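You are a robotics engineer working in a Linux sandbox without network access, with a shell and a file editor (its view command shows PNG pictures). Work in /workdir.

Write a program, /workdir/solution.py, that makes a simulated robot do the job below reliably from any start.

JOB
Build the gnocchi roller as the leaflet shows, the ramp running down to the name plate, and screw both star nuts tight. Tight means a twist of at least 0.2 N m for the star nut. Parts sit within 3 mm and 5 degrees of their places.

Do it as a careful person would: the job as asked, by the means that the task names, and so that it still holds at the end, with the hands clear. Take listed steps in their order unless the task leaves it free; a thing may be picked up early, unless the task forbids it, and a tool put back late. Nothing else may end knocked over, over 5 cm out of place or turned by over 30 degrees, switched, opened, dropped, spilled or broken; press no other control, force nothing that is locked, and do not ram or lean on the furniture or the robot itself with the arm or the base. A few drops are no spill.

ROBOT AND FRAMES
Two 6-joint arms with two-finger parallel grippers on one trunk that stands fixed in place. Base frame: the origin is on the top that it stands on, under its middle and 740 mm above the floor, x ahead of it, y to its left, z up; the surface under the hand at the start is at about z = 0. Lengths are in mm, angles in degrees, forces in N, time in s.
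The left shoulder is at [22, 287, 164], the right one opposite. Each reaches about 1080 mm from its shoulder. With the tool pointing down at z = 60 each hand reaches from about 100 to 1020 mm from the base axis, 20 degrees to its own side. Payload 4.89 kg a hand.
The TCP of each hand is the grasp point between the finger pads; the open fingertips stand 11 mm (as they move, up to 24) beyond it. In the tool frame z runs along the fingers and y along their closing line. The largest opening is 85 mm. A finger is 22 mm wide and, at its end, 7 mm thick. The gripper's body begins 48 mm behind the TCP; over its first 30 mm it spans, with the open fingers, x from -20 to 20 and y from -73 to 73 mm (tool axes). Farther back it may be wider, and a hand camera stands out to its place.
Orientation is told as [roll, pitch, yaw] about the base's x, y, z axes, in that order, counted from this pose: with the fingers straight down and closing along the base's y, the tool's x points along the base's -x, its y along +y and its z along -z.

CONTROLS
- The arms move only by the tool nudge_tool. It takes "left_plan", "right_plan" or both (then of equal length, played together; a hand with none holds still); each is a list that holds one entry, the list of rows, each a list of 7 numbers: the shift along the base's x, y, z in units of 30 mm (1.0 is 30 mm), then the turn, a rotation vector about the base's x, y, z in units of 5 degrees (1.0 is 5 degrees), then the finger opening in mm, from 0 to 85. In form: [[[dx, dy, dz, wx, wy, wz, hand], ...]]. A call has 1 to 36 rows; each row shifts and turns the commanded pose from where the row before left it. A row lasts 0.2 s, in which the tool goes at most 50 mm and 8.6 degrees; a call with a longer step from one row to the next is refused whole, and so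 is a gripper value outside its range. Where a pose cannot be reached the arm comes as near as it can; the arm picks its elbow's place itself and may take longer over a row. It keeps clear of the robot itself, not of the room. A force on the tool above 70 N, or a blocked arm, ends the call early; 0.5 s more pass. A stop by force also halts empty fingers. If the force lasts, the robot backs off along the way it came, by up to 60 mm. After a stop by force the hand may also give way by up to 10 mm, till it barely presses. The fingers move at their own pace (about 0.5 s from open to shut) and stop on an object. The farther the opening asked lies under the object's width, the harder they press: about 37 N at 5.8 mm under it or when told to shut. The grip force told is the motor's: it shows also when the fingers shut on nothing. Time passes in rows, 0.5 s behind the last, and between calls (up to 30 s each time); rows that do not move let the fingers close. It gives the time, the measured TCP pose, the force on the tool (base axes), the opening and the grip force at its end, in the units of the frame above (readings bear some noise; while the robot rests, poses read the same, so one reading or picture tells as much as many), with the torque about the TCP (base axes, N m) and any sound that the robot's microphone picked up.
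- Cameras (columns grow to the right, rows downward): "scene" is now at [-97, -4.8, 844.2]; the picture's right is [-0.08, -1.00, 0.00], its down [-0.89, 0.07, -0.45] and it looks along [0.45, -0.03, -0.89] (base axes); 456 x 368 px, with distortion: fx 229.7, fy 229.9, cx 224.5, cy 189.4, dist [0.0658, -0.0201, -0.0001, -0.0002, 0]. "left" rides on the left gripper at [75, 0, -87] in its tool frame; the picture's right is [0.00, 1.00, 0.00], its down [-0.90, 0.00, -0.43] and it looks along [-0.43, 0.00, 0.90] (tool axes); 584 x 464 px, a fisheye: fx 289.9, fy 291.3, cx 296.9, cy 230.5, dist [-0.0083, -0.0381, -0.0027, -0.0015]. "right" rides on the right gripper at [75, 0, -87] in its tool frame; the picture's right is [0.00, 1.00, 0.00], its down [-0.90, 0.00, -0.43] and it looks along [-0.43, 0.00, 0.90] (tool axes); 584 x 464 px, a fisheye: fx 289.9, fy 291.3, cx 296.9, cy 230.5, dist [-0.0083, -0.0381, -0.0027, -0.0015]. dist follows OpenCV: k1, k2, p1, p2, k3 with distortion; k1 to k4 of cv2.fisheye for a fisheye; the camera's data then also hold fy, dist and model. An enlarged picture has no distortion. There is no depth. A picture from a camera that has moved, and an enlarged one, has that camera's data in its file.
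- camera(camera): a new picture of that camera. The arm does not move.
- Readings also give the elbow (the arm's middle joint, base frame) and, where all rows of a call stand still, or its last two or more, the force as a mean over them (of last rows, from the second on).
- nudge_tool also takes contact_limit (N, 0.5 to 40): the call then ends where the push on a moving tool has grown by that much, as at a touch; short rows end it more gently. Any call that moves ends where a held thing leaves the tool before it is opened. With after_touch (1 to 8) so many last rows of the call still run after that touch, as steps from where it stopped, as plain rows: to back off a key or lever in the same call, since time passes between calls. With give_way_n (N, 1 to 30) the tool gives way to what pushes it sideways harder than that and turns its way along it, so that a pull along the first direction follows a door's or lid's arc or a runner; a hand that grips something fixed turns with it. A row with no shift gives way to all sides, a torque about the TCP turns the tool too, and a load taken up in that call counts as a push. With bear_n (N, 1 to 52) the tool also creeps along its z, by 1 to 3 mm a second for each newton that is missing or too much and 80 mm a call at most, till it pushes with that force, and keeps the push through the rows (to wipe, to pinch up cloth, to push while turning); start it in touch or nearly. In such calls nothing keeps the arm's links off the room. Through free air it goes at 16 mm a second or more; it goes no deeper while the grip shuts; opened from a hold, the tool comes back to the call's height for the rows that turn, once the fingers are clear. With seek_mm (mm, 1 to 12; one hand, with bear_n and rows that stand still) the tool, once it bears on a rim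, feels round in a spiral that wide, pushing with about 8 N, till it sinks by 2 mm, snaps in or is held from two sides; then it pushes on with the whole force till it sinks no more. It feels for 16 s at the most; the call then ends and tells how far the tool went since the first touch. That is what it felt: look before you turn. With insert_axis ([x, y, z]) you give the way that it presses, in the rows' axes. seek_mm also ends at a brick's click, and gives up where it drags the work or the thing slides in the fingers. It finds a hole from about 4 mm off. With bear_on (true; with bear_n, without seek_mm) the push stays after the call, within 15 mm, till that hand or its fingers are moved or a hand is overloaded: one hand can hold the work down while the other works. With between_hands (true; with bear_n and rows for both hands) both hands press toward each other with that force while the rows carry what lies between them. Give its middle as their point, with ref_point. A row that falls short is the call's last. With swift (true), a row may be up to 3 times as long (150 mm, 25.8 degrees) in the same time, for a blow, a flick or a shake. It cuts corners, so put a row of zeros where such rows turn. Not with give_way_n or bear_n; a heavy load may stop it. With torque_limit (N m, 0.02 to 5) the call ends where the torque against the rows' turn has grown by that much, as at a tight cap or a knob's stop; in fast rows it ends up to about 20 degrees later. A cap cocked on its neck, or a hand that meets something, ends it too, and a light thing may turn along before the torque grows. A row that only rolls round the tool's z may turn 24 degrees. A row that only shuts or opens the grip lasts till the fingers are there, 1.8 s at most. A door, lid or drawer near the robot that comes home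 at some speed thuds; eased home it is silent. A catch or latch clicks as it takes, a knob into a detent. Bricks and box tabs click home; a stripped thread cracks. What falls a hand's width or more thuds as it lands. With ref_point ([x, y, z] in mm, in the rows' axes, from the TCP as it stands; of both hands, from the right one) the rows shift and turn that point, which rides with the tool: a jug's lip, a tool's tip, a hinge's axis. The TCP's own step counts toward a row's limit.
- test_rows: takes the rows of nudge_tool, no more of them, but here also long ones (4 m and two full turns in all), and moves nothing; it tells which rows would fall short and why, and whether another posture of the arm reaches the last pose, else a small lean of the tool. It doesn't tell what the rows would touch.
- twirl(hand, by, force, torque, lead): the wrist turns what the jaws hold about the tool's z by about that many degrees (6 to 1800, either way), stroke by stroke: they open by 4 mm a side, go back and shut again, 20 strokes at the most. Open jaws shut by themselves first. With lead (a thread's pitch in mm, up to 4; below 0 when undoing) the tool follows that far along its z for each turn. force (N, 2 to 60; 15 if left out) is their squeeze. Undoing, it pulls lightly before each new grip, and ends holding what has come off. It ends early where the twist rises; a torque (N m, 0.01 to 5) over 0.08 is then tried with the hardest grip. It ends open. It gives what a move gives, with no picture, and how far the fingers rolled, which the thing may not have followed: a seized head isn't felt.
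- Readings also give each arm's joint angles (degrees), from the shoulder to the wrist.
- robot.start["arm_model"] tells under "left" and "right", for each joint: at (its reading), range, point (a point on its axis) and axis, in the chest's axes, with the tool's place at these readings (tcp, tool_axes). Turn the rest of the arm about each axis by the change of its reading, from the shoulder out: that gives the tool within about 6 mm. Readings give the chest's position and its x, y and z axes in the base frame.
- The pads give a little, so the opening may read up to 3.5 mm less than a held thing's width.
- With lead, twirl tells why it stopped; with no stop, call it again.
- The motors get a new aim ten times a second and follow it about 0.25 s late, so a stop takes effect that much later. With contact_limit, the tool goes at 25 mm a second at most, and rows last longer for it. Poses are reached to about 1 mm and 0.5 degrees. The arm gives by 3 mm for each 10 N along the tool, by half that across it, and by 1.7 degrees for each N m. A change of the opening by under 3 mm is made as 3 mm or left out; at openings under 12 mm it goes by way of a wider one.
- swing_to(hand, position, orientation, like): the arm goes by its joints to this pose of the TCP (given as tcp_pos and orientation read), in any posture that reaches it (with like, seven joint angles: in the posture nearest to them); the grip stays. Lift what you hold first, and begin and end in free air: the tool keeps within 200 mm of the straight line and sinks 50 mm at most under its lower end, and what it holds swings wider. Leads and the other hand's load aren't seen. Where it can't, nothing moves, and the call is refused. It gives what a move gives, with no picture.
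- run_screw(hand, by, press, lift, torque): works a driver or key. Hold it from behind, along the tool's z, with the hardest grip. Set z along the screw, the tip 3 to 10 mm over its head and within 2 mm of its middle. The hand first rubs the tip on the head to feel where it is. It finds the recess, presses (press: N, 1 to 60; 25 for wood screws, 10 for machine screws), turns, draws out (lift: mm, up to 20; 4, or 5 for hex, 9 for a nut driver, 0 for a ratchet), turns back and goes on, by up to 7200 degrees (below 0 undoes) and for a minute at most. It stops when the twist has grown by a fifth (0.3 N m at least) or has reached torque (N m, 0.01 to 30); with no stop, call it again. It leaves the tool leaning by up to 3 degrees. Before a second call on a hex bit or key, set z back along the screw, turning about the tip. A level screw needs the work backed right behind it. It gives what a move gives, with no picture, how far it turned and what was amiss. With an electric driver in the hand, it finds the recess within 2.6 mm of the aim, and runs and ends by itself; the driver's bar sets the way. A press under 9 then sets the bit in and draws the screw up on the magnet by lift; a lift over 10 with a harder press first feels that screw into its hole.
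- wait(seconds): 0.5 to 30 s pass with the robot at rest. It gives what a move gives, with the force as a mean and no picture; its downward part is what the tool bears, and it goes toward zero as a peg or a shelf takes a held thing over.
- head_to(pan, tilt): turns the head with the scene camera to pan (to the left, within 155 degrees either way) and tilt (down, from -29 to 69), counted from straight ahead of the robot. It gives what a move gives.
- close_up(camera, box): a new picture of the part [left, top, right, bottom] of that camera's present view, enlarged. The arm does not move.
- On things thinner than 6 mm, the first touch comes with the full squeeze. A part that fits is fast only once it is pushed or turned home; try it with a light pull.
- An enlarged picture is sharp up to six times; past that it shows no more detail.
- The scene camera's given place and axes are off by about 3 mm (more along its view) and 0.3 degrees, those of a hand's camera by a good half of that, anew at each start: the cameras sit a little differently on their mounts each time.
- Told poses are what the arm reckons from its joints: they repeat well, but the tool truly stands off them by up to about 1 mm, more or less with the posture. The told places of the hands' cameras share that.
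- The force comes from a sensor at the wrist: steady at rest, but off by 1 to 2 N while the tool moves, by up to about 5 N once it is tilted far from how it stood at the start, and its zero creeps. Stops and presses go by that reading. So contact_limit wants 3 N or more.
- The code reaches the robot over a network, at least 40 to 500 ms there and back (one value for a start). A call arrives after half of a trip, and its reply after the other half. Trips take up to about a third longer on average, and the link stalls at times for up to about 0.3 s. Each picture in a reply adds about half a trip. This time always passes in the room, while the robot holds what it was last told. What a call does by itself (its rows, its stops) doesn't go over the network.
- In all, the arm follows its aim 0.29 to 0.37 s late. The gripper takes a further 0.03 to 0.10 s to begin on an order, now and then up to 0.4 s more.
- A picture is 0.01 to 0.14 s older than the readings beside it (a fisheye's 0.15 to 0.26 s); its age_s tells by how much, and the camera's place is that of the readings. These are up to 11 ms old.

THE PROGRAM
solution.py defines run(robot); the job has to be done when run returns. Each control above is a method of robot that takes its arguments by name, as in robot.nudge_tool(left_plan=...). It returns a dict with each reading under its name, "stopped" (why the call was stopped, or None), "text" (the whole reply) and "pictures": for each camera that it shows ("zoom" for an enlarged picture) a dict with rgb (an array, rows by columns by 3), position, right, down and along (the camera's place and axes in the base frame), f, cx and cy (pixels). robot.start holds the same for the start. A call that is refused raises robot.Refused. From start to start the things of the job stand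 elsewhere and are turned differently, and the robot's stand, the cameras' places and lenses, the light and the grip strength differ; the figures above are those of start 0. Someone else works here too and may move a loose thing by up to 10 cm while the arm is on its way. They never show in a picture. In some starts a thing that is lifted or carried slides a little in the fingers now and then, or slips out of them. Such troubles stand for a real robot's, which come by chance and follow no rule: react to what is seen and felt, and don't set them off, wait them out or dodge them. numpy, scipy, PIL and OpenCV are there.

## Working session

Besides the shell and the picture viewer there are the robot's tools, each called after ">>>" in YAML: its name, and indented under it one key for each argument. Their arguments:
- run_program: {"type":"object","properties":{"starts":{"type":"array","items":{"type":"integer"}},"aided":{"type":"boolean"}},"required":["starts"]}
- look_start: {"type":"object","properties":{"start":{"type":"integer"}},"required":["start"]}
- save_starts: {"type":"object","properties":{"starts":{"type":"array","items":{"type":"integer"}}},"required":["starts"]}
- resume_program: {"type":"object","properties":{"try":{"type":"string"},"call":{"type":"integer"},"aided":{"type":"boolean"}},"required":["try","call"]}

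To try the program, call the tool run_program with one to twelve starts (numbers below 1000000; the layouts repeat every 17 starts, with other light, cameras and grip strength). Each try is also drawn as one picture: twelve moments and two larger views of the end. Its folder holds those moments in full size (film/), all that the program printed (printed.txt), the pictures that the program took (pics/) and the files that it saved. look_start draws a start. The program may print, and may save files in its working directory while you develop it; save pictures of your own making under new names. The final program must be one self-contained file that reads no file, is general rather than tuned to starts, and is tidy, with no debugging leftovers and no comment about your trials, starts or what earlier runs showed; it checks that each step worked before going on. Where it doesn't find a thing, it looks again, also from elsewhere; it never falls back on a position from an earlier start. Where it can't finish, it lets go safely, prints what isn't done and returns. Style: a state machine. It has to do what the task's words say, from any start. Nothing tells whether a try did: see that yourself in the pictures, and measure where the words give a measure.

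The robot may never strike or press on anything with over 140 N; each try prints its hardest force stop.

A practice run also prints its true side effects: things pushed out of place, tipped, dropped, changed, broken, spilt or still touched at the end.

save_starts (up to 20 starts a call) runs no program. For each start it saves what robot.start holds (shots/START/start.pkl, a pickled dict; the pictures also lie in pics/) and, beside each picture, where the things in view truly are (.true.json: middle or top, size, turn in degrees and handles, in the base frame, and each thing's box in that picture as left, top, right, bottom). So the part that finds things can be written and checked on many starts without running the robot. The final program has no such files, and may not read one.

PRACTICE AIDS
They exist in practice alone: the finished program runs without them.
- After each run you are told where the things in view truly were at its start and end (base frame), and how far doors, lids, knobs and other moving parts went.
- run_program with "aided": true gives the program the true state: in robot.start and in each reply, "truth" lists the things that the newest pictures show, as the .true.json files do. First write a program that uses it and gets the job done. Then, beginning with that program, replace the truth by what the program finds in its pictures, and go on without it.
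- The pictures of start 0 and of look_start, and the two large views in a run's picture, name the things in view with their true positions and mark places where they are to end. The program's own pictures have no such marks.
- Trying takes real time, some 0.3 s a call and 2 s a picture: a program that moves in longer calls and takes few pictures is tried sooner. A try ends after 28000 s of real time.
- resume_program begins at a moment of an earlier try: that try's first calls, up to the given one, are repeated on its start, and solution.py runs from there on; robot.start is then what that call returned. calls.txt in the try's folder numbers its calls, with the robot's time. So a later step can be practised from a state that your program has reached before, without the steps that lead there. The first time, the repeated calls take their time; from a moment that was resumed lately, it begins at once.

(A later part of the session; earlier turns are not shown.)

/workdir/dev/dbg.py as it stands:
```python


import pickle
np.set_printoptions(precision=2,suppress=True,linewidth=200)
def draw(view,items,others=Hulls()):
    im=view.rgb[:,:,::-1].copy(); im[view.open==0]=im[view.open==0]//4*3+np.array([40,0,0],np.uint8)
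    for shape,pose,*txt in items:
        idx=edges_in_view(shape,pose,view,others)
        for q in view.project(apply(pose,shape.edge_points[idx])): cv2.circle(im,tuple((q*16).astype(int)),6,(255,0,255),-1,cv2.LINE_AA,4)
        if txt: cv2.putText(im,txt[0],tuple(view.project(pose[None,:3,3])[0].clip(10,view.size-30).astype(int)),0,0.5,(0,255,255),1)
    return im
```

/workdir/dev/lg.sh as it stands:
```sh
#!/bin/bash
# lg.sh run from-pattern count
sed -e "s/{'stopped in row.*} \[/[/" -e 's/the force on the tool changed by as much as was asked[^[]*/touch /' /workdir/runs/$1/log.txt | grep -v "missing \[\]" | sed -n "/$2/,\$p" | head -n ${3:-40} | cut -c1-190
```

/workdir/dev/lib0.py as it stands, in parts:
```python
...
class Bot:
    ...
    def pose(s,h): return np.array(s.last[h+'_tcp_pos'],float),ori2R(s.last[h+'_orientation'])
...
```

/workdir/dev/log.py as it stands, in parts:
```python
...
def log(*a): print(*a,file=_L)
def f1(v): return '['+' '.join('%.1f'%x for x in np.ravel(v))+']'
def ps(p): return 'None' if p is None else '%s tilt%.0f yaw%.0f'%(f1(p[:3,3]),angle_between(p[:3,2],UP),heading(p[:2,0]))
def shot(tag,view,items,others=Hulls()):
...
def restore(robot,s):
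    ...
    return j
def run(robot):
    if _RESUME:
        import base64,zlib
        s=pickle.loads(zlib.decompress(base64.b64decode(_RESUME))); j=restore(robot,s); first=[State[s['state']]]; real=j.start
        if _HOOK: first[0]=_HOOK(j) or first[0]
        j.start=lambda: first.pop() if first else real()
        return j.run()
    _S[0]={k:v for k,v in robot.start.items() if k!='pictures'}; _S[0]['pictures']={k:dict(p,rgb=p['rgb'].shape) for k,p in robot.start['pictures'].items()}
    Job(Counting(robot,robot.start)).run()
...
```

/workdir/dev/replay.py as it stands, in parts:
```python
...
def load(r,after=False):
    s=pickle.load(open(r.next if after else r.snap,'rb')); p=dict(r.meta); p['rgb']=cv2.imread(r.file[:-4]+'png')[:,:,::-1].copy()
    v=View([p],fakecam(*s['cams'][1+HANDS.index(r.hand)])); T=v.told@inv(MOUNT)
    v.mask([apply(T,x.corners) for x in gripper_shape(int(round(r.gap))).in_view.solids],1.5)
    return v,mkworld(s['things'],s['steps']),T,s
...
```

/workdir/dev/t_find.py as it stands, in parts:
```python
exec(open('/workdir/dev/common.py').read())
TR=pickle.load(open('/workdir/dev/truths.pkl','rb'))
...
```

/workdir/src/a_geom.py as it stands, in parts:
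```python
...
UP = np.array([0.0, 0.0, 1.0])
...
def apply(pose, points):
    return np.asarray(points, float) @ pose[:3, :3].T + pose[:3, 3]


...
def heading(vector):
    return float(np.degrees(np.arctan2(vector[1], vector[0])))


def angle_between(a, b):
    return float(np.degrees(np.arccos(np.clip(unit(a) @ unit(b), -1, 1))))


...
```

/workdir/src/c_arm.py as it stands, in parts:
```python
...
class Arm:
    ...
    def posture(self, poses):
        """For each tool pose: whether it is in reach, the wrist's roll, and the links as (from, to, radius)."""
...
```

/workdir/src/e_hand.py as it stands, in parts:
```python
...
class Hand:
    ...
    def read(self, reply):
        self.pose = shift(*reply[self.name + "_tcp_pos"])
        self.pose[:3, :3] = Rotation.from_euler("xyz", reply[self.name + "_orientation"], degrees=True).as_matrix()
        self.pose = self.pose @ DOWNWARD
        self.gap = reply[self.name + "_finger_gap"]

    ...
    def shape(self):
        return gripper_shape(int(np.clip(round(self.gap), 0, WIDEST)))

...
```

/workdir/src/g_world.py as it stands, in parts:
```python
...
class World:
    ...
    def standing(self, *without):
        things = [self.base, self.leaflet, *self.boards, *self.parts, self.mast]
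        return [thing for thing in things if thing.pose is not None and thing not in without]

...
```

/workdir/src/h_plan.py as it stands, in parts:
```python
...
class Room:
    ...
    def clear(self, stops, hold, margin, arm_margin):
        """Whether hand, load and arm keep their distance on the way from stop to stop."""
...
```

View /workdir/runs/013_start27/film.png

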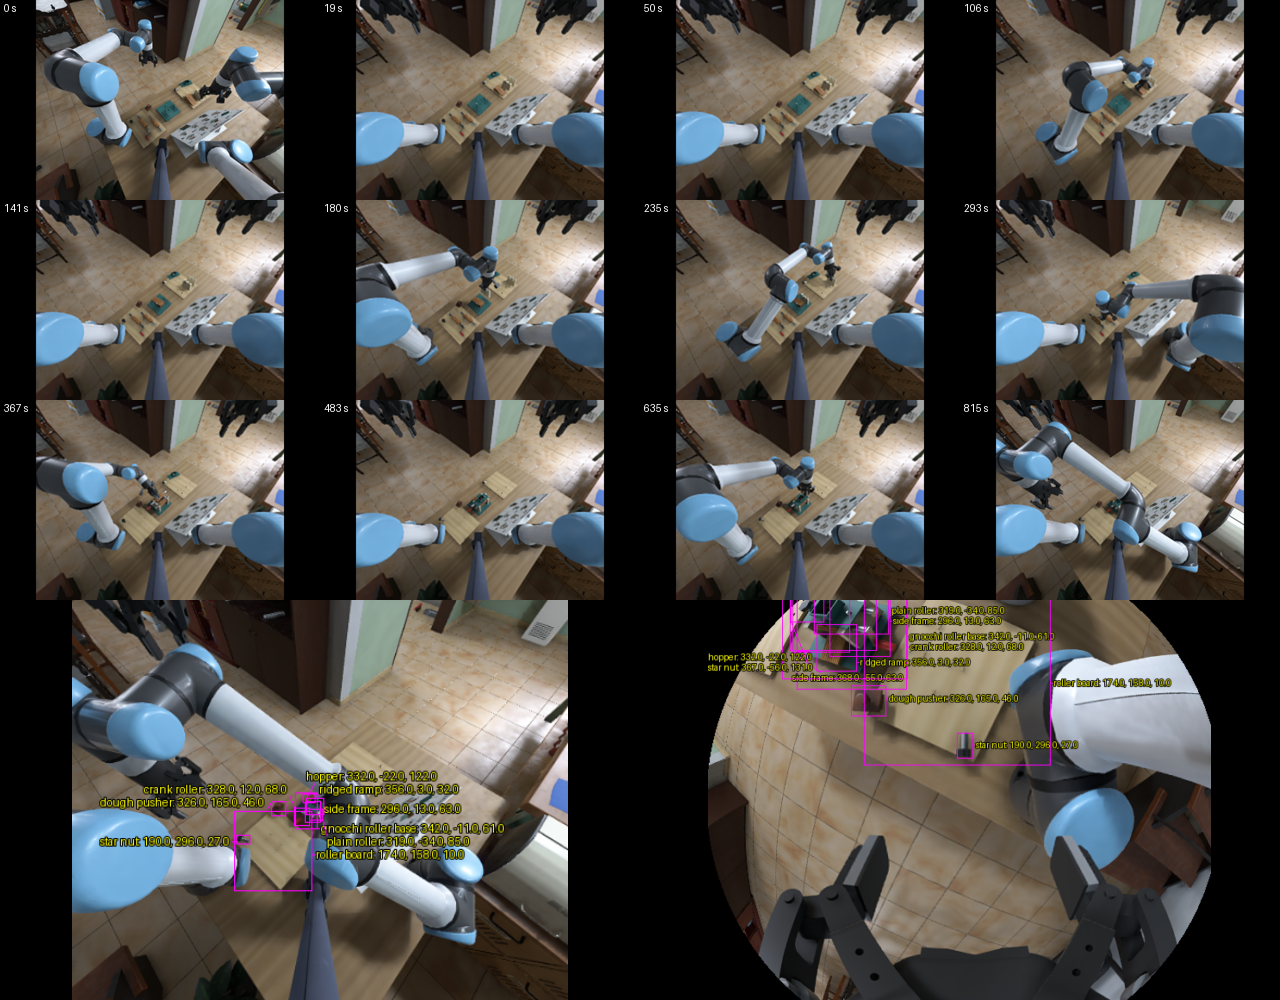

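```bash
cd /workdir; dev/lg.sh 013_start27 "plan STAND right" 30; echo ======; dev/lg.sh 013_start23 "CHOOSE.*first star nut" 90 | grep -v unreach
```

```text
  plan STAND right c11.2 w 26.2 open 44 44 lean 16>60 from [184.2 277.6 22.3] tilt76 yaw4 to [552.1 -112.1 16.0] tilt0 yaw-90
APPROACH t=748 cpu=119 wall=08:40:34 call~478 second star nut
   see d073 star nut d [-0.6 -0.4 -0.2 -3.8 -2.0 -1.0] m0.82 e0.84 c0.77 s1.00
  SETBACK there is no clear way
RECOVER t=759 cpu=120 wall=08:40:45 call~480 second star nut
    ! nudge_tool row 11 (right hand): the arm was blocked (upper arm on something outside) {'the right upper arm leant on something, up to 75 N': '', 'hardest press of base, trunk or arm so 
    feel short by [-5.2 -6.8 12.1]
SURVEY t=764 cpu=120 wall=08:40:54 call~482 second star nut
    ! nudge_tool row 2 (right hand): the arm was blocked (upper arm on something outside) {'right hand out of reach, approached as far as the arm can': 'row 1 (row 1: the arm is stretched; s
  SETBACK stopped in row 2 (right hand): the arm was blocked (upper arm on something outside); the commanded pose is now the measured one
RECOVER t=766 cpu=120 wall=08:40:57 call~483 second star nut
    ! nudge_tool  {'the right upper arm leant on something, up to 39 N': '', 'hardest press of base, trunk or arm so far': '72 N', 'stops so far': 2} [196.3 340.5 270.6] F [0.8 0.4 -0.4] T [
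    ! nudge_tool row 3 (right hand): the arm was blocked (upper arm on something outside) {'right hand out of reach, approached as far as the arm can': "row 2 (row 2: the arm would meet the 
    feel short by [-2.6 -12.4 -40.2]
SURVEY t=768 cpu=120 wall=08:41:02 call~485 second star nut
    ! nudge_tool  {'right hand out of reach, approached as far as the arm can': 'row 1 (row 1: the arm would meet the other arm; short by 33.0 mm and 0.0 degrees)', 'the right upper arm lean
  SETBACK the arm fell short
RECOVER t=769 cpu=120 wall=08:41:05 call~486 second star nut
    ! nudge_tool  {'the right upper arm leant on something, up to 66 N': '', 'hardest press of base, trunk or arm so far': '72 N', 'stops so far': 3} [195.7 340.3 281.3] F [-0.7 1.1 -0.1] T 
    ! nudge_tool  {'right hand out of reach, approached as far as the arm can': 'row 1 (row 1: the arm would meet the other arm; short by 5.0 mm and 0.0 degrees)', 'the right upper arm leant
    feel short by [-1.9 -11.9 -48.5]
SURVEY t=772 cpu=120 wall=08:41:11 call~488 second star nut
    ! nudge_tool  {'right hand out of reach, approached as far as the arm can': 'row 1 (row 1: the arm is stretched; short by 34.0 mm and 0.0 degrees)', 'the right upper arm leant on somethi
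  SETBACK the arm fell short
RECOVER t=772 cpu=120 wall=08:41:13 call~489 second star nut
    ! nudge_tool row 1 (right hand): the arm was blocked (upper arm on something outside) {'the right upper arm leant on something, up to 80 N': '', 'hardest press of base, trunk or arm so f
    ! nudge_tool  {'right hand out of reach, approached as far as the arm can': 'row 1 (row 1: the arm would meet the other arm; short by 4.0 mm and 0.0 degrees)', 'the right upper arm leant
    feel short by [-2.1 -11.8 -45.8]
SURVEY t=774 cpu=120 wall=08:41:16 call~491 second star nut
    ! nudge_tool  {'right hand out of reach, approached as far as the arm can': 'row 1 (row 1: joint 3 at its end (1 is at the shoulder); short by 32.0 mm and 0.0 degrees)', 'the right upper
======
CHOOSE t=415 cpu=78 wall=08:27:11 call~272 first star nut
  plan MOUNT right c0.5 w 26.2 open 44 44 lean 0>0 from [537.7 -148.8 16.2] tilt0 yaw47 to [415.2 -28.8 110.2] tilt0 yaw90
APPROACH t=415 cpu=78 wall=08:27:15 call~276 first star nut
   see d056 star nut d [0.0 0.0 0.0 0.0 0.0 0.0] m0.25 e0.32 c0.08 s1.00
  SETBACK the star nut is not where it was
RECOVER t=424 cpu=80 wall=08:27:24 call~278 first star nut
SURVEY t=430 cpu=80 wall=08:27:31 call~280 first star nut
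CHOOSE t=434 cpu=82 wall=08:27:42 call~290 first star nut
  plan MOUNT right c0.5 w 26.2 open 44 44 lean 0>0 from [537.7 -148.8 16.2] tilt0 yaw47 to [415.2 -28.8 110.2] tilt0 yaw90
APPROACH t=434 cpu=82 wall=08:27:45 call~294 first star nut
   see d058 star nut d [0.0 0.0 0.0 0.0 0.0 0.0] m0.24 e0.30 c0.09 s1.00
  SETBACK the star nut is not where it was
RECOVER t=443 cpu=84 wall=08:27:53 call~296 first star nut
SURVEY t=449 cpu=84 wall=08:28:01 call~298 first star nut
CHOOSE t=453 cpu=86 wall=08:28:13 call~308 first star nut
  plan MOUNT right c0.5 w 26.2 open 44 44 lean 0>0 from [537.7 -148.8 16.2] tilt0 yaw47 to [415.2 -28.8 110.2] tilt0 yaw90
APPROACH t=453 cpu=87 wall=08:28:17 call~312 first star nut
   see d060 star nut d [0.0 0.0 0.0 0.0 0.0 0.0] m0.26 e0.33 c0.09 s1.00
  SETBACK the star nut is not where it was
RECOVER t=462 cpu=88 wall=08:28:26 call~314 first star nut
SURVEY t=468 cpu=88 wall=08:28:33 call~316 first star nut
CHOOSE t=472 cpu=91 wall=08:28:43 call~326 first star nut
  plan MOUNT right c0.5 w 26.2 open 44 44 lean 0>0 from [537.7 -148.8 16.2] tilt0 yaw47 to [415.2 -28.8 110.2] tilt0 yaw90
APPROACH t=472 cpu=91 wall=08:28:48 call~330 first star nut
   see d062 star nut d [0.0 0.0 0.0 0.0 0.0 0.0] m0.25 e0.32 c0.09 s1.00
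  SETBACK the star nut is not where it was
RECOVER t=481 cpu=93 wall=08:28:56 call~332 first star nut
SURVEY t=487 cpu=93 wall=08:29:03 call~334 first star nut
CHOOSE t=491 cpu=95 wall=08:29:13 call~344 first star nut
  plan MOUNT right c0.5 w 26.2 open 44 44 lean 0>0 from [537.7 -148.8 16.2] tilt0 yaw47 to [415.2 -28.8 110.2] tilt0 yaw90
APPROACH t=491 cpu=96 wall=08:29:17 call~348 first star nut
   see d064 star nut d [0.0 0.0 0.0 0.0 0.0 0.0] m0.24 e0.30 c0.09 s1.00
  SETBACK the star nut is not where it was
RECOVER t=500 cpu=98 wall=08:29:26 call~350 first star nut
SURVEY t=506 cpu=98 wall=08:29:33 call~352 first star nut
CHOOSE t=511 cpu=100 wall=08:29:44 call~362 first star nut
  plan MOUNT right c0.5 w 26.2 open 44 44 lean 0>0 from [537.7 -148.8 16.2] tilt0 yaw47 to [415.2 -28.8 110.2] tilt0 yaw90
APPROACH t=511 cpu=101 wall=08:29:48 call~366 first star nut
   see d066 star nut d [-19.3 -1.4 21.7 44.2 98.0 21.0] m0.51 e0.52 c0.48 s1.00
CHOOSE t=519 cpu=102 wall=08:29:56 call~368 first star nut
CHOOSE t=525 cpu=102 wall=08:30:03 call~369 first star nut
  plan STAND right c10.6 w 26.2 open 44 44 lean 47>60 from [518.3 -150.2 37.8] tilt107 yaw82 to [530.0 -169.5 16.0] tilt0 yaw120
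APPROACH t=525 cpu=103 wall=08:30:06 call~371 first star nut
   see d067 star nut d [3.2 1.7 -1.3 -2.6 -1.8 -4.8] m0.64 e0.57 c0.79 s0.98
   see d068 star nut d [1.6 -0.1 -9.4 -9.3 -12.5 0.1] m0.77 e0.90 c0.47 s1.00
CHOOSE t=535 cpu=106 wall=08:30:21 call~375 first star nut
  plan STAND right c7.1 w 26.2 open 38 44 lean 37>53 from [523.1 -148.6 27.1] tilt90 yaw75 to [530.3 -169.6 16.0] tilt0 yaw120
APPROACH t=535 cpu=107 wall=08:30:25 call~377 first star nut
   see d069 star nut d [0.0 -0.3 -0.2 -2.1 1.1 -0.0] m0.88 e0.91 c0.79 s0.98
   see d070 star nut d [-0.0 -0.2 0.4 -0.8 0.1 -0.0] m0.86 e0.89 c0.79 s0.98
GRASP t=542 cpu=108 wall=08:30:35 call~382 first star nut
  gap 25.5
CARRY t=550 cpu=108 wall=08:30:44 call~386 first star nut
SET_DOWN t=558 cpu=108 wall=08:30:59 call~388 first star nut
   hold d071 [1.2 0.4 -1.4 0.0 -0.1 0.0] m0.93 e0.98 c0.82 s0.63 gap 25.5
   hold d072 [-0.8 0.1 0.3 0.0 -0.4 0.0] m0.84 e0.95 c0.59 s0.67 gap 25.5
    ! nudge_tool row 10 (right hand): touch  [519.4 -180.2 64.2] F [-1.4 1.6 0.6] T [-0.13, -0.1, -0.28] gap 25.5
    feel short by [0.1 0.0 6.9]
RELEASE t=570 cpu=108 wall=08:31:24 call~394 first star nut
VERIFY t=576 cpu=108 wall=08:31:31 call~396 first star nut
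   see d073 star nut d [0.6 0.1 -0.8 0.0 0.5 0.7] m0.89 e0.96 c0.72 s0.91
CHOOSE t=576 cpu=108 wall=08:31:32 call~397 first star nut
  plan MOUNT right c0.5 w 26.2 open 44 44 lean 0>0 from [531.2 -169.4 16.2] tilt0 yaw121 to [415.2 -28.8 110.2] tilt0 yaw150
APPROACH t=576 cpu=108 wall=08:31:34 call~399 first star nut
   see d074 star nut d [-0.6 -0.1 -1.4 -0.2 0.1 -1.0] m0.88 e0.91 c0.80 s0.88
   see d075 star nut d [-0.5 -0.6 0.5 -0.5 0.3 -0.0] m0.74 e0.77 c0.68 s1.00
GRASP t=582 cpu=113 wall=08:31:54 call~404 first star nut
  gap 26.5
CARRY t=594 cpu=113 wall=08:32:04 call~408 first star nut
INSERT t=600 cpu=113 wall=08:32:14 call~410 first star nut
   hold d076 [-0.3 0.3 -0.0 -0.1 -0.2 -0.0] m0.89 e0.97 c0.70 s0.53 gap 26.5
   base d077 [0.4 0.0 -0.1 0.0 -0.2 0.0] m0.87 s0.74 to go [0.6 -0.1 -56.8 -0.4 -0.3 -0.1]
   hold d078 [0.4 0.0 -1.1 0.2 -0.5 0.0] m0.88 e0.96 c0.68 s0.52 gap 26.5
   base d079 [0.1 0.3 0.2 -0.0 0.1 0.0] m0.86 s0.68 to go [-0.4 0.9 -21.6 -0.4 0.3 -0.1]
    ! nudge_tool row 6 (right hand): touch  [415.1 -28.4 170.3] F [-0.4 0.2 0.7] T [-0.02, 0.06, 0.0] gap 26.5
    feel short by [-0.2 0.1 9.3]
SCREW t=610 cpu=113 wall=08:32:38 call~418 first star nut
    ! twirl  {'fingers rolled': 1080.0, 'strokes': 7} [415.3 -28.7 168.5] F [-0.3 0.3 0.2] T [-0.03, -0.05, 0.03] gap 38.8
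   seated d080 True off [1.0 2.2 0.1] m0.82 s1.00 base [-0.4 -0.1 -0.2 0.2 -0.0 -0.0]
    ! twirl  {'fingers rolled': 930.0, 'strokes': 6} [414.9 -29.3 166.2] F [0.2 0.4 0.6] T [-0.06, 0.02, 0.02] gap 38.8
   seated d081 True off [1.0 0.1 0.1] m0.77 s1.00 base [-0.3 0.2 -0.3 -0.1 -0.0 -0.0]
    ! twirl the twist at the wrist rose to the torque asked for {'fingers rolled': 130.0, 'strokes': 3} [414.6 -29.2 164.9] F [-0.7 0.1 0.3] T [-0.03, -0.09, 0.03] gap 38.8
   seated d082 True off [0.6 -0.3 0.5] m0.79 s1.00 base [-0.1 0.2 0.0 0.1 0.1 -0.1]
RELEASE t=765 cpu=115 wall=08:39:36 call~429 first star nut
VERIFY t=770 cpu=115 wall=08:39:44 call~431 first star nut
   seated d083 True off [0.8 -1.1 0.6] m0.85 s0.92 base [0.3 -0.4 0.3 -0.0 0.0 0.0]
SURVEY t=770 cpu=115 wall=08:39:45 call~432 second star nut
CHOOSE t=775 cpu=117 wall=08:39:58 call~442 second star nut
  plan SHIFT left c4.2 w 15 open 33 27 lean 10>13 from [559.2 260.9 27.6] tilt92 yaw-69 to [470.0 -199.0 23.7] tilt79 yaw-54
APPROACH t=775 cpu=120 wall=08:40:07 call~446 second star nut
```

```bash
cd /workdir; dev/lg.sh 013_start22 "CHOOSE.*crank" 45| grep -v unreach; echo ====; dev/lg.sh 013_start22 "CHOOSE.*pusher" 45| grep -v unreach; grep -h "corr\|note" runs/013_start2*/log.txt | grep -h "corr\|moved"
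```

```text
CHOOSE t=305 cpu=63 wall=08:23:25 call~200 crank roller
  plan MOUNT left c8.4 w 35.4 open 53 53 lean 8>50 from [469.6 294.6 35.1] tilt78 yaw180 to [433.5 19.7 84.7] tilt20 yaw90
APPROACH t=305 cpu=64 wall=08:23:31 call~204 crank roller
   see d038 crank roller d [0.2 1.0 -1.9 -0.7 0.6 0.6] m0.83 e0.78 c0.95 s1.00
   see d039 crank roller d [-0.2 -0.3 0.2 -0.4 0.4 -0.0] m0.81 e0.77 c0.91 s1.00
GRASP t=316 cpu=64 wall=08:23:43 call~209 crank roller
  gap 35.2
CARRY t=325 cpu=65 wall=08:23:58 call~214 crank roller
INSERT t=332 cpu=65 wall=08:24:14 call~216 crank roller
   hold d040 [-0.4 0.4 -1.7 -0.1 0.4 -0.2] m0.76 e0.79 c0.70 s0.74 gap 35.2
   base d041 [0.2 -0.4 -0.7 0.1 0.0 -0.1] m0.77 s0.85 to go [-1.5 1.2 -115.7 -0.0 0.3 0.2]
  SETBACK the hand would not fit at the place with the part held so
RECOVER t=332 cpu=65 wall=08:24:15 call~217 crank roller
  plan MOUNT left c9.7 w 35.4 open 53 53 lean 50>60 from [435.5 18.9 199.5] tilt20 yaw90 to [434.1 20.0 83.9] tilt10 yaw90
CARRY t=334 cpu=65 wall=08:24:19 call~219 crank roller
INSERT t=336 cpu=65 wall=08:24:23 call~220 crank roller
   hold d042 [0.1 -0.5 -0.2 0.2 -0.1 0.0] m0.78 e0.82 c0.68 s0.75 gap 35.2
   base d043 [0.1 0.3 -0.2 -0.2 -0.1 -0.1] m0.78 s0.76 to go [-0.9 -0.6 -116.6 0.1 -0.2 0.0]
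   hold d044 [0.2 0.5 -0.2 -0.4 -0.0 -0.1] m0.78 e0.81 c0.70 s0.74 gap 35.2
   base d045 [-0.1 0.0 0.3 0.1 0.1 0.0] m0.80 s0.60 to go [0.3 0.1 -48.3 -0.0 0.3 0.0]
    ! nudge_tool row 19 (left hand): touch  [445.6 31.9 92.7] F [1.7 0.0 2.0] T [-0.03, -0.08, 0.09] gap 35.2
    feel short by [0.3 -0.5 4.5]
RELEASE t=352 cpu=66 wall=08:25:04 call~229 crank roller
    ! nudge_tool  {'the left upper arm leant on something, up to 5 N': ''} [497.4 32.0 122.2] F [2.3 0.5 0.7] T [-0.05, 0.11, 0.07] gap 53.6
VERIFY t=357 cpu=67 wall=08:25:14 call~231 crank roller
   seated d046 True off [0.5 1.2 1.0] m0.72 s0.76 base [-0.3 1.0 -0.4 0.2 0.0 -0.1]
SURVEY t=357 cpu=67 wall=08:25:16 call~232 hopper
CHOOSE t=363 cpu=70 wall=08:25:31 call~242 hopper
  plan MOUNT right c1.3 w 36.8 open 55 55 lean 0>0 from [559.3 -242.2 15.8] tilt0 yaw84 to [414.5 19.8 103.8] tilt0 yaw90
APPROACH t=363 cpu=70 wall=08:25:35 call~246 hopper
   see d048 hopper d [0.2 0.7 1.1 -0.1 0.0 -0.1] m0.91 e0.89 c0.94 s1.00
   see d049 hopper d [-0.5 0.4 0.1 -0.0 0.0 0.0] m0.93 e0.92 c0.95 s1.00
GRASP t=373 cpu=71 wall=08:25:48 call~251 hopper
  gap 36.8
CARRY t=385 cpu=71 wall=08:26:06 call~258 hopper
INSERT t=391 cpu=71 wall=08:26:18 call~260 hopper
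   hold d050 [-0.5 -0.4 5.7 -0.1 -0.0 0.1] m0.85 e0.84 c0.88 s0.70 gap 36.8
   base d051 [0.0 -1.3 1.7 -0.3 0.2 0.2] m0.86 s0.37 to go [0.1 0.9 -37.1 -0.0 -0.3 0.6]
   hold d052 [0.1 -0.1 0.9 0.0 -0.5 -0.2] m0.86 e0.85 c0.88 s0.70 gap 36.8
   base d053 [-0.1 -0.0 -0.1 0.0 -0.0 -0.0] m0.88 s0.41 to go [-0.0 0.1 -25.0 -0.5 -0.2 -0.6]
    ! nudge_tool row 11 (right hand): touch  [415.1 21.4 145.7] F [-1.0 -0.1 0.1] T [0.08, -0.19, 0.01] gap 36.8
    feel short by [0.1 0.3 3.1]
RELEASE t=402 cpu=71 wall=08:26:46 call~268 hopper
VERIFY t=407 cpu=71 wall=08:26:54 call~270 hopper
   seated d054 True off [0.4 -0.0 0.5] m0.91 s0.99 base [-0.1 0.3 0.1 -0.0 0.0 -0.0]
====
CHOOSE t=884 cpu=91 wall=08:46:50 call~397 dough pusher
  plan MOUNT right c0.5 w 24 open 42 42 lean 3>0 from [462.0 150.8 -0.5] tilt3 yaw9 to [414.5 19.9 109.6] tilt0 yaw90
APPROACH t=884 cpu=92 wall=08:46:55 call~401 dough pusher
   see d083 dough pusher d [-0.9 -1.2 -0.5 -2.4 0.1 -0.7] m0.90 e0.90 c0.90 s0.81
   see d084 dough pusher d [0.4 0.6 0.6 0.7 -0.3 0.1] m0.90 e0.91 c0.89 s0.81
GRASP t=895 cpu=93 wall=08:47:13 call~406 dough pusher
  gap 23.6
CARRY t=908 cpu=93 wall=08:47:38 call~413 dough pusher
INSERT t=915 cpu=93 wall=08:48:02 call~415 dough pusher
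   hold d085 [-21.1 -0.0 10.4 0.1 -46.6 -0.4] m0.56 e0.56 c0.55 s0.46 gap 23.6
   base d086 [1.9 2.1 0.4 0.0 0.2 1.5] m0.84 s0.83 to go [-2.9 22.8 -59.6 -45.9 -5.4 0.7]
   hold d087 [4.1 0.1 -21.7 -0.0 -20.1 0.1] m0.79 e0.81 c0.75 s0.44 gap 23.6
   base d088 [1.1 0.2 -0.7 -0.0 -0.2 -0.0] m0.69 s0.22 to go [-0.7 -2.2 -92.3 -20.1 -2.4 0.4]
   hold d089 [-0.2 -0.4 -0.2 0.0 -0.1 0.1] m0.74 e0.76 c0.68 s0.42 gap 23.6
   base d090 [0.2 -0.2 0.2 0.1 0.0 0.2] m0.44 s0.04 to go [0.0 -0.1 -68.3 -0.2 -0.3 -0.2]
  SETBACK the hand would not fit at the place with the part held so
RECOVER t=922 cpu=95 wall=08:48:21 call~420 dough pusher
  plan SHIFT right c1.5 w 24 open 42 42 lean 67>11 from [412.8 23.0 179.1] tilt0 yaw91 to [476.5 -178.6 35.8] tilt77 yaw30
CARRY t=923 cpu=95 wall=08:48:26 call~422 dough pusher
SET_DOWN t=928 cpu=96 wall=08:48:39 call~423 dough pusher
   hold d091 [0.5 -0.0 -0.2 0.4 0.6 0.0] m0.69 e0.73 c0.60 s0.44 gap 23.6
   hold d092 [-0.7 -0.0 0.6 -0.5 -0.0 0.1] m0.71 e0.75 c0.63 s0.44 gap 23.6
    ! nudge_tool row 11 (right hand): touch  [430.2 -202.5 67.2] F [-1.2 -0.6 -0.1] T [0.09, -0.19, 0.01] gap 23.6
    feel short by [-0.3 0.0 6.0]
RELEASE t=940 cpu=96 wall=08:49:10 call~428 dough pusher
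VERIFY t=945 cpu=96 wall=08:49:19 call~430 dough pusher
   see d093 dough pusher d [-0.4 -2.7 0.9 -0.4 -0.2 -2.4] m0.83 e0.87 c0.71 s1.00
CHOOSE t=945 cpu=97 wall=08:49:20 call~431 dough pusher
  plan MOUNT right c4.2 w 24 open 42 42 lean 17>60 from [475.6 -180.8 36.9] tilt77 yaw28 to [412.8 22.2 110.0] tilt0 yaw92
APPROACH t=945 cpu=97 wall=08:49:21 call~433 dough pusher
   see d094 dough pusher d [-0.5 -0.3 0.3 0.1 -0.3 -0.1] m0.82 e0.86 c0.72 s1.00
   see d095 dough pusher d [0.3 -0.0 -0.1 0.1 0.0 0.1] m0.85 e0.90 c0.73 s1.00
GRASP t=950 cpu=97 wall=08:49:31 call~438 dough pusher
  gap 24.0
CARRY t=962 cpu=97 wall=08:49:50 call~445 dough pusher
INSERT t=969 cpu=97 wall=08:50:10 call~447 dough pusher
   hold d096 [-0.4 0.1 -0.4 0.2 -0.7 -0.3] m0.83 e0.88 c0.84 s0.36 gap 24.0
   base d097 [-0.3 -0.1 -0.0 0.0 -0.0 -0.1] m0.54 s0.05 to go [0.8 -0.5 -69.0 -0.4 -0.3 -0.4]
   hold d098 [0.1 -0.3 0.2 -0.2 0.6 0.0] m0.84 e0.88 c0.81 s0.37 gap 24.0
   base d099 [0.1 0.3 -0.0 -0.0 0.0 -0.1] m0.50 s0.06 to go [-0.5 -0.6 -39.3 0.4 0.0 0.4]
    ! nudge_tool row 16 (right hand): touch  [412.0 35.3 171.7] F [2.8 -3.2 0.6] T [0.15, 0.18, -0.31] gap 23.6
    feel short by [-0.2 -1.4 3.4]
RELEASE t=983 cpu=99 wall=08:50:51 call~456 dough pusher
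VERIFY t=988 cpu=99 wall=08:51:02 call~458 dough pusher
   seated d100 True off [1.3 0.7 2.2] m0.80 s0.79 base [0.2 -0.1 0.1 0.0 -0.0 -0.1]
  corr [-0.0 -0.7 0.5 0.7 -0.2 -0.3] [0.5 1.8 -2.3 -0.9 0.3 0.1] [-1.3 -1.5 1.9 0.6 -0.8 -0.2] base [430.3 19.9 0.1] tilt0 yaw90
  corr [1.1 -1.3 -1.1 2.2 1.4 -0.7] [-1.0 0.9 -0.1 -0.3 -0.5 -0.1] [-1.0 -0.9 -0.0 0.5 -0.4 -0.1] base [430.2 20.3 0.0] tilt0 yaw90
  corr [-0.6 -1.2 -1.5 2.3 -0.1 0.1] [0.7 -0.0 -1.8 0.1 0.4 0.1] [-3.5 -0.6 0.1 0.1 -1.8 -0.5] base [342.3 -10.4 0.0] tilt0 yaw136
   note star nut [184.2 277.6 22.3] tilt76 yaw162 m0.80 moved 182
  corr [0.5 0.2 2.0 -1.6 1.0 1.2] [0.9 0.1 -4.5 0.2 0.1 -0.0] [-0.5 -0.6 -1.3 0.4 -0.1 -0.0] base [469.0 37.7 -0.0] tilt0 yaw81
   note side frame board [450.8 -251.6 1.5] tilt1 yaw90 m0.64 moved 13
```

```bash
cd /workdir; export OMP_NUM_THREADS=1 OPENBLAS_NUM_THREADS=1; cat > dev/snap.py <<'E'
exec(open('/workdir/dev/common.py').read())
_src=open('/workdir/dev/log.py').read()
exec(_src[_src.index('_C=[0]'):_src.index('def run(robot)')])
def f1(v): return '['+' '.join('%.1f'%x for x in np.ravel(v))+']'
def ps(p): return 'None' if p is None else '%s tilt%.0f yaw%.0f'%(f1(p[:3,3]),angle_between(p[:3,2],UP),heading(p[:2,0]))
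class Stub:
    class Refused(Exception): pass
    def test_rows(s,**k): return {'text':'ok'}
def job(run,call):
    s=pickle.load(open('/workdir/runs/%s/snap%04d.pkl'%(run,call),'rb')); _M.clear(); return restore(Stub(),s),s
def calls(run): return sorted(int(f[-8:-4]) for f in glob.glob('/workdir/runs/%s/snap*.pkl'%run))
def link_gaps(j,hand,pose):
    out=[]
    for k,(a,b,r) in enumerate(hand.arm.posture(pose[None])[2]):
        c=a[0]+np.linspace(0,1,40)[:,None]*(b-a)[0]
        for t in j.world.standing():
            P=apply(t.pose,t.shape.points); d=cKDTree(P).query(c); i=d[0].argmin(); out.append((round(d[0][i]-r,1),k,t.kind.name,'%.2f'%(i/39),f1(P[d[1][i]])))
    return sorted(out)
E
cat > /tmp/t4.py <<'E'
exec(open('/workdir/dev/snap.py').read())
for run in ('013_start22','013_start23','013_start27','013_start28'):
    for c in calls(run):
        j,s=job(run,c)
        if j.hand and j.calibrated:
            g=link_gaps(j,j.hand,j.hand.pose)
            if g[0][0]<25 and not(run.endswith('27') and c>486): print(run[-2:],c,s['state'],j.hand.name,ps(j.hand.pose),g[0],g[1][:3])
E
python3 /tmp/t4.py; grep -n "leant" runs/01[23]_start*/log.txt | grep -v start27 | cut -c1-220; grep -m3 "leant" runs/013_start27/log.txt
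```

```text
22 110 RELEASE right [414.8 -29.0 99.0] tilt179 yaw180 (np.float64(12.7), 6, 'side frame', '1.00', '[412.0 -29.0 216.3]') (np.float64(82.7), 5, 'side frame')
22 148 RELEASE right [416.1 69.7 98.9] tilt180 yaw-180 (np.float64(13.7), 6, 'side frame', '1.00', '[418.2 69.2 215.3]') (np.float64(79.8), 1, 'leaflet')
22 220 INSERT left [446.3 33.1 207.2] tilt120 yaw90 (np.float64(10.2), 1, 'leaflet', '0.38', '[127.9 206.9 265.4]') (np.float64(112.1), 0, 'leaflet')
22 229 RELEASE left [445.6 31.9 92.7] tilt119 yaw90 (np.float64(-2.8), 1, 'leaflet', '0.41', '[127.9 206.9 265.4]') (np.float64(108.3), 6, 'crank roller')
22 231 VERIFY left [497.4 32.0 122.2] tilt119 yaw90 (np.float64(-9.1), 1, 'leaflet', '0.41', '[127.9 206.9 265.4]') (np.float64(108.7), 0, 'leaflet')
22 232 SURVEY left [497.4 32.0 122.2] tilt119 yaw90 (np.float64(-9.1), 1, 'leaflet', '0.41', '[127.9 206.9 265.4]') (np.float64(108.7), 0, 'leaflet')
23 109 RELEASE right [415.7 -29.1 99.6] tilt180 yaw180 (np.float64(13.2), 6, 'side frame', '1.00', '[416.8 -28.8 216.4]') (np.float64(83.2), 5, 'side frame')
23 150 RELEASE right [415.1 68.4 98.8] tilt180 yaw180 (np.float64(13.6), 6, 'side frame', '1.00', '[417.1 69.6 215.2]') (np.float64(83.6), 5, 'side frame')
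23 224 RELEASE right [445.9 32.8 94.8] tilt129 yaw90 (np.float64(9.9), 1, 'leaflet', '0.44', '[126.7 -195.9 261.8]') (np.float64(102.0), 6, 'crank roller')
23 226 VERIFY right [492.0 32.6 131.7] tilt129 yaw90 (np.float64(0.6), 1, 'leaflet', '0.44', '[126.7 -195.9 261.8]') (np.float64(123.8), 0, 'leaflet')
23 227 SURVEY right [492.0 32.6 131.7] tilt129 yaw90 (np.float64(0.6), 1, 'leaflet', '0.44', '[126.7 -195.9 261.8]') (np.float64(123.8), 0, 'leaflet')
23 456 CARRY left [544.7 254.0 50.7] tilt175 yaw-159 (np.float64(18.7), 1, 'leaflet', '0.28', '[119.8 224.1 262.6]') (np.float64(58.7), 0, 'leaflet')
27 117 RELEASE left [367.1 -55.7 107.9] tilt179 yaw-134 (np.float64(22.0), 6, 'side frame', '1.00', '[365.7 -58.4 215.9]') (np.float64(91.9), 5, 'side frame')
27 165 RELEASE left [300.3 17.3 96.2] tilt151 yaw-134 (np.float64(19.1), 6, 'side frame', '1.00', '[323.3 39.4 214.8]') (np.float64(83.8), 5, 'side frame')
27 182 APPROACH right [329.1 -270.9 620.5] tilt180 yaw-180 (np.float64(17.5), 0, 'leaflet', '1.00', '[86.4 -199.7 133.5]') (np.float64(27.2), 1, 'leaflet')
27 478 APPROACH right [329.6 -270.5 620.8] tilt180 yaw-180 (np.float64(17.8), 0, 'leaflet', '1.00', '[86.4 -199.7 133.5]') (np.float64(27.2), 1, 'leaflet')
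27 480 RECOVER right [199.9 334.3 198.2] tilt164 yaw-108 (np.float64(18.4), 1, 'leaflet', '0.56', '[32.1 -163.5 261.3]') (np.float64(31.6), 2, 'mast')
27 482 SURVEY right [197.5 341.1 258.3] tilt165 yaw-108 (np.float64(-2.8), 1, 'leaflet', '0.62', '[23.5 -147.2 264.3]') (np.float64(21.5), 2, 'mast')
27 483 RECOVER right [196.6 340.9 268.9] tilt165 yaw-108 (np.float64(-5.9), 1, 'leaflet', '0.62', '[23.5 -147.2 264.3]') (np.float64(19.7), 2, 'mast')
27 485 SURVEY right [196.1 340.7 278.7] tilt166 yaw-108 (np.float64(-9.0), 1, 'leaflet', '0.62', '[23.5 -147.2 264.3]') (np.float64(18.6), 2, 'mast')
27 486 RECOVER right [195.6 339.9 284.2] tilt166 yaw-108 (np.float64(-9.6), 1, 'leaflet', '0.62', '[23.5 -147.2 264.3]') (np.float64(18.1), 2, 'mast')
28 109 RELEASE right [446.4 -8.1 98.3] tilt180 yaw171 (np.float64(13.1), 6, 'side frame', '1.00', '[447.9 -8.8 215.3]') (np.float64(65.2), 1, 'leaflet')
28 150 RELEASE left [461.4 89.2 98.4] tilt180 yaw171 (np.float64(13.0), 6, 'side frame', '1.00', '[458.3 89.8 215.4]') (np.float64(82.9), 5, 'side frame')
28 246 GRASP right [521.4 -297.2 120.9] tilt179 yaw-146 (np.float64(8.7), 1, 'leaflet', '0.23', '[128.7 -264.6 262.0]') (np.float64(45.0), 0, 'leaflet')
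28 253 CARRY right [521.9 -296.0 50.5] tilt180 yaw-146 (np.float64(-3.6), 1, 'leaflet', '0.26', '[128.7 -264.6 262.0]') (np.float64(46.0), 0, 'leaflet')
runs/013_start22/log.txt:125:    ! nudge_tool  {'the left upper arm leant on something, up to 5 N': ''} [497.4 32.0 122.2] F [2.3 0.5 0.7] T [-0.05, 0.11, 0.07] gap 53.6
    ! nudge_tool row 11 (right hand): the arm was blocked (upper arm on something outside) {'the right upper arm leant on something, up to 75 N': '', 'hardest press of base, trunk or arm so far': '72 N', 'stops so far': 1} [197.5 341.1 258.3] F [0.0 0.1 -1.0] T [-0.03, 0.01, -0.05] gap 49.6
    ! nudge_tool row 2 (right hand): the arm was blocked (upper arm on something outside) {'right hand out of reach, approached as far as the arm can': 'row 1 (row 1: the arm is stretched; short by 21.0 mm and 0.0 degrees)', 'the right upper arm leant on something, up to 64 N': '', 'hardest press of base, trunk or arm so far': '72 N', 'stops so far': 2} [196.6 340.9 268.9] F [0.4 0.7 -0.2] T [-0.07, 0.05, -0.06] gap 49.6
    ! nudge_tool  {'the right upper arm leant on something, up to 39 N': '', 'hardest press of base, trunk or arm so far': '72 N', 'stops so far': 2} [196.3 340.5 270.6] F [0.8 0.4 -0.4] T [-0.04, 0.12, -0.06] gap 54.4
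```

```bash
cd /workdir; cat dev/mont.py; rm -f view/a.png; python3 - <<'E'
import cv2,glob,numpy as np
fs=[glob.glob('/workdir/runs/013_start22/d%03d*'%n)[0] for n in (83,84,85,87)]+[glob.glob('/workdir/runs/013_start23/d%03d*'%n)[0] for n in (56,69)]
ims=[cv2.resize(cv2.imread(f),(500,500)) for f in fs]
cv2.imwrite('/workdir/view/a.png',np.vstack([np.hstack(ims[:3]),np.hstack(ims[3:])]))
E
```

```text
import sys,cv2,numpy as np
# mont.py out cols scale [flip] files...
out,cols,sc=sys.argv[1],int(sys.argv[2]),float(sys.argv[3]); fs=sys.argv[4:]
flip=fs[0]=='flip'
if flip: fs=fs[1:]
ims=[]
for f in fs:
    a=cv2.imread(f)
    if flip: a=a[::-1,::-1]
    a=cv2.resize(a,None,fx=sc,fy=sc,interpolation=cv2.INTER_CUBIC if sc>1 else cv2.INTER_AREA)
    cv2.putText(a,f.split('/')[-1][:-4],(3,14),0,0.5,(0,255,255),1); ims.append(a)
H=max(a.shape[0] for a in ims);W=max(a.shape[1] for a in ims)
ims=[np.pad(a,((0,H-a.shape[0]),(0,W-a.shape[1]),(0,0))) for a in ims]
while len(ims)%cols: ims.append(ims[0]*0)
cv2.imwrite(out,np.vstack([np.hstack(ims[i:i+cols]) for i in range(0,len(ims),cols)]))
```

View /workdir/view/a.png

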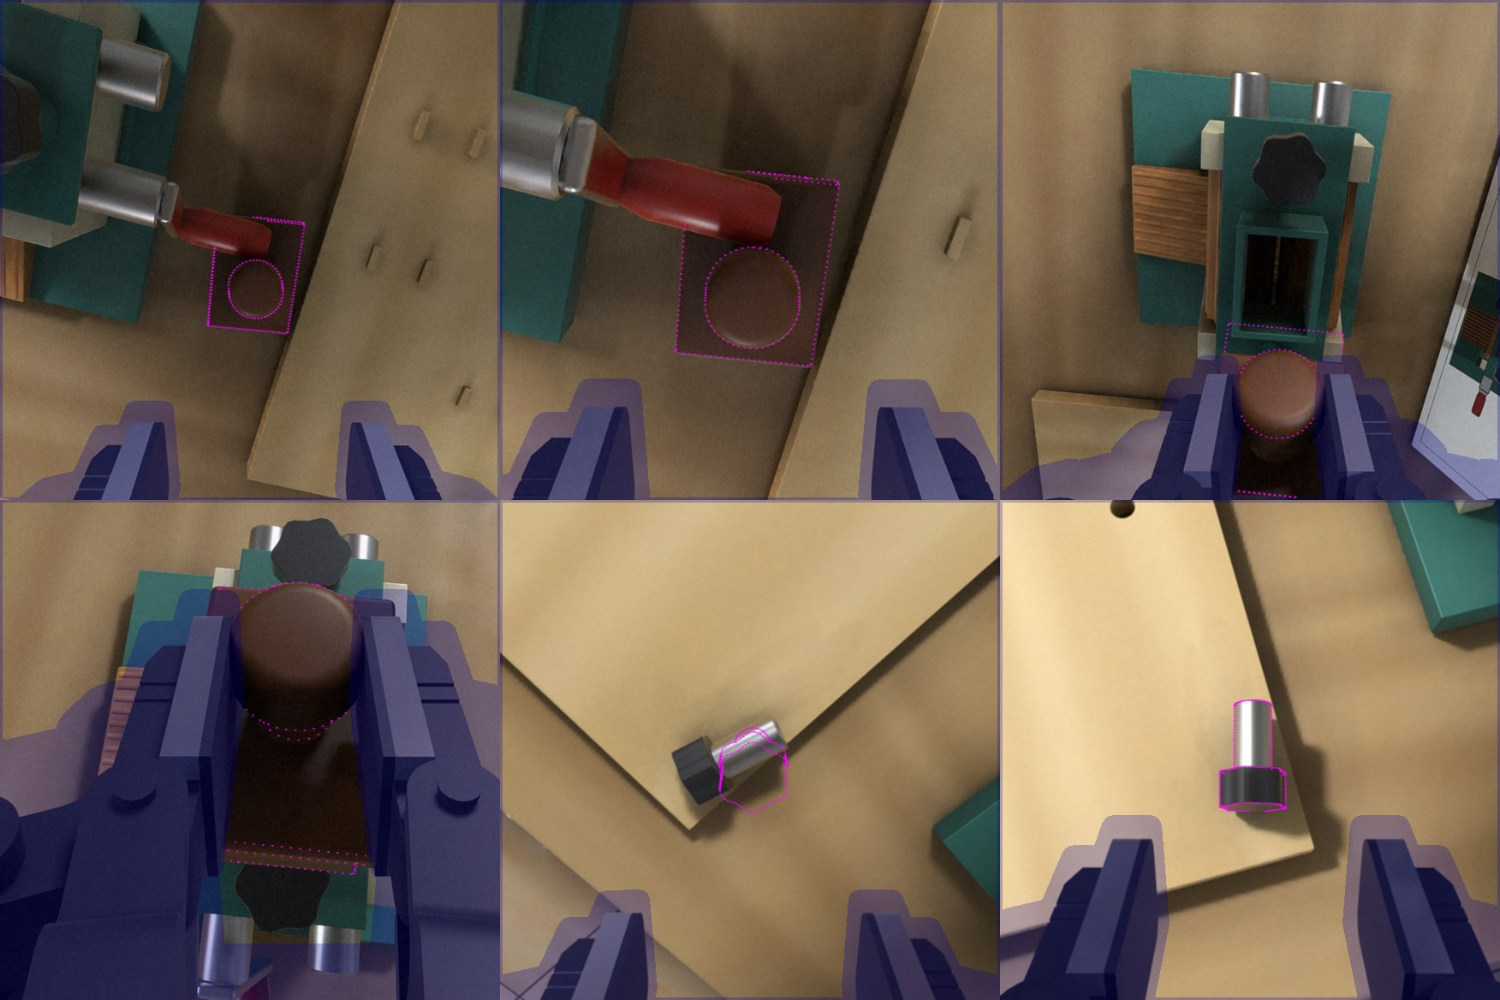

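```bash
cd /workdir; export OMP_NUM_THREADS=1 OPENBLAS_NUM_THREADS=1; ls shots/1 shots/1/pics; python3 - <<'E'
import json,glob
for n in range(17):
    th={}
    for f in glob.glob('/workdir/shots/%d/**/*.true.json'%n,recursive=True):
        d=json.load(open(f)); d=d if isinstance(d,list) else d.get('things',d)
        if n==0 and not th: print(d[0])
        for t in d:
            m=t.get('middle') or t.get('top'); th[(t['name'],tuple(m))]=t.get('turn',t.get('turned'))
    print(n,'; '.join('%s %s %s'%(k[0].split()[-1][:4] if 'board' not in k[0] else k[0][0]+'B',','.join('%d'%x for x in k[1]),v) for k,v in sorted(th.items()) if any(w in k[0] for w in('leaflet','base','nut','pusher','hopper'))))
E
```

```text
shots/1:
pics
start.pkl

shots/1/pics:
000_left.json
000_left.png
000_left.true.json
000_right.json
000_right.png
000_right.true.json
000_scene.json
000_scene.png
000_scene.true.json
{'name': 'gnocchi roller base', 'centre': [361.0, -35.0, 61.0], 'size': [160.0, 150.0, 121.0], 'yaw': 135.0, 'tilt': 0, 'foot_top_z': [0.0, 121.0], 'box': [197, 159, 250, 207]}Traceback (most recent call last):
  File "<stdin>", line 8, in <module>
TypeError: 'NoneType' object is not iterable
```

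```bash
cd /workdir; export OMP_NUM_THREADS=1 OPENBLAS_NUM_THREADS=1; python3 - <<'E'
import json,glob
for n in range(17):
    th={}
    for f in glob.glob('/workdir/shots/%d/**/*.true.json'%n,recursive=True):
        d=json.load(open(f)); d=d if isinstance(d,list) else d.get('things',d)
        for t in d: th[(t['name'],tuple(t['centre']))]=(t['yaw'],t['tilt'])
    print(n,'; '.join('%s %s y%d%s'%(k[0].split()[-1][:4],','.join('%d'%x for x in k[1][:2 if 'nut' not in k[0] else 3]),v[0],' t%d'%v[1] if v[1]>3 else '') for k,v in sorted(th.items()) if any(w in k[0] for w in('leaflet','base','nut','pusher','hopper'))),len(th))
E
```

```text
0 push 325,124 y177; base 361,-35 y135; leaf 158,-244 y134; hopp 651,-177 y135; nut 156,253,37 y142; nut 547,-78,29 y-175 t90 13
1 push 554,161 y43; base 430,20 y90; hopp 566,-288 y21; nut 495,368,37 y109; nut 554,-150,29 y117 t90 12
2 push 519,151 y44; base 364,45 y49; leaf 184,239 y60; hopp 138,-248 y41; nut 257,-146,37 y45; nut 615,258,37 y44 12
3 push 563,211 y84; base 433,53 y91; hopp 522,-313 y166; nut 549,-114,11 y34 t79; nut 567,354,37 y84 12
4 push 567,216 y86; base 451,35 y98; leaf 178,-64 y90; hopp 535,-285 y90; nut 565,-134,21 y66 t117; nut 569,359,37 y86 13
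5 push 462,151 y-171; base 430,20 y90; hopp 559,-241 y-96; nut 535,365,37 y90; nut 586,-107,11 y-162 t79 12
6 push 518,165 y-67; base 430,20 y90; hopp 545,-310 y-103; nut 536,253,29 y-68 t90; nut 544,-151,29 y170 t90 12
7 push 530,140 y-16 t77; base 432,30 y91; leaf 182,-21 y95; hopp 567,-315 y-177; nut 531,-145,29 y158 t90; nut 551,369,37 y90 13
8 push 558,151 y0; base 430,20 y90; leaf 184,-45 y87; hopp 504,-330 y138; nut 421,181,21 y-87 t116; nut 573,-112,11 y83 t79 13
9 push 184,69 y3; base 325,0 y135; leaf 155,-237 y130; hopp 624,-107 y-154; nut 158,306,37 y122; nut 535,-61,37 y135 12
10 push 326,165 y154; base 342,-11 y136; leaf 199,-272 y130; hopp 675,-158 y121; nut 176,272,37 y138; nut 576,-66,28 y-57 t79 12
11 push 545,179 y62; base 468,37 y81; leaf 175,-57 y94; hopp 521,-296 y34; nut 544,359,37 y88; nut 558,-182,29 y32 t90 13
12 push 559,229 y81; base 454,31 y91; leaf 170,-18 y93; hopp 516,-284 y25; nut 481,158,11 y125 t79; nut 535,-172,37 y90 13
13 push 326,163 y54; base 353,-15 y138; leaf 179,-257 y131; hopp 651,-177 y135; nut 183,275,37 y143; nut 573,-193,29 y150 t90 12
14 push 432,168 y-6; base 437,27 y85; hopp 509,-319 y74; nut 499,222,29 y109 t90; nut 556,-193,29 y-127 t90 12
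15 push 422,161 y149; base 430,20 y90; hopp 507,-327 y-100; nut 544,-169,28 y100 t79; nut 560,150,12 y-19 t79 12
16 push 546,179 y11; base 445,48 y94; leaf 179,55 y90; hopp 494,-324 y108; nut 532,358,37 y87; nut 567,-230,29 y100 t90 13
```

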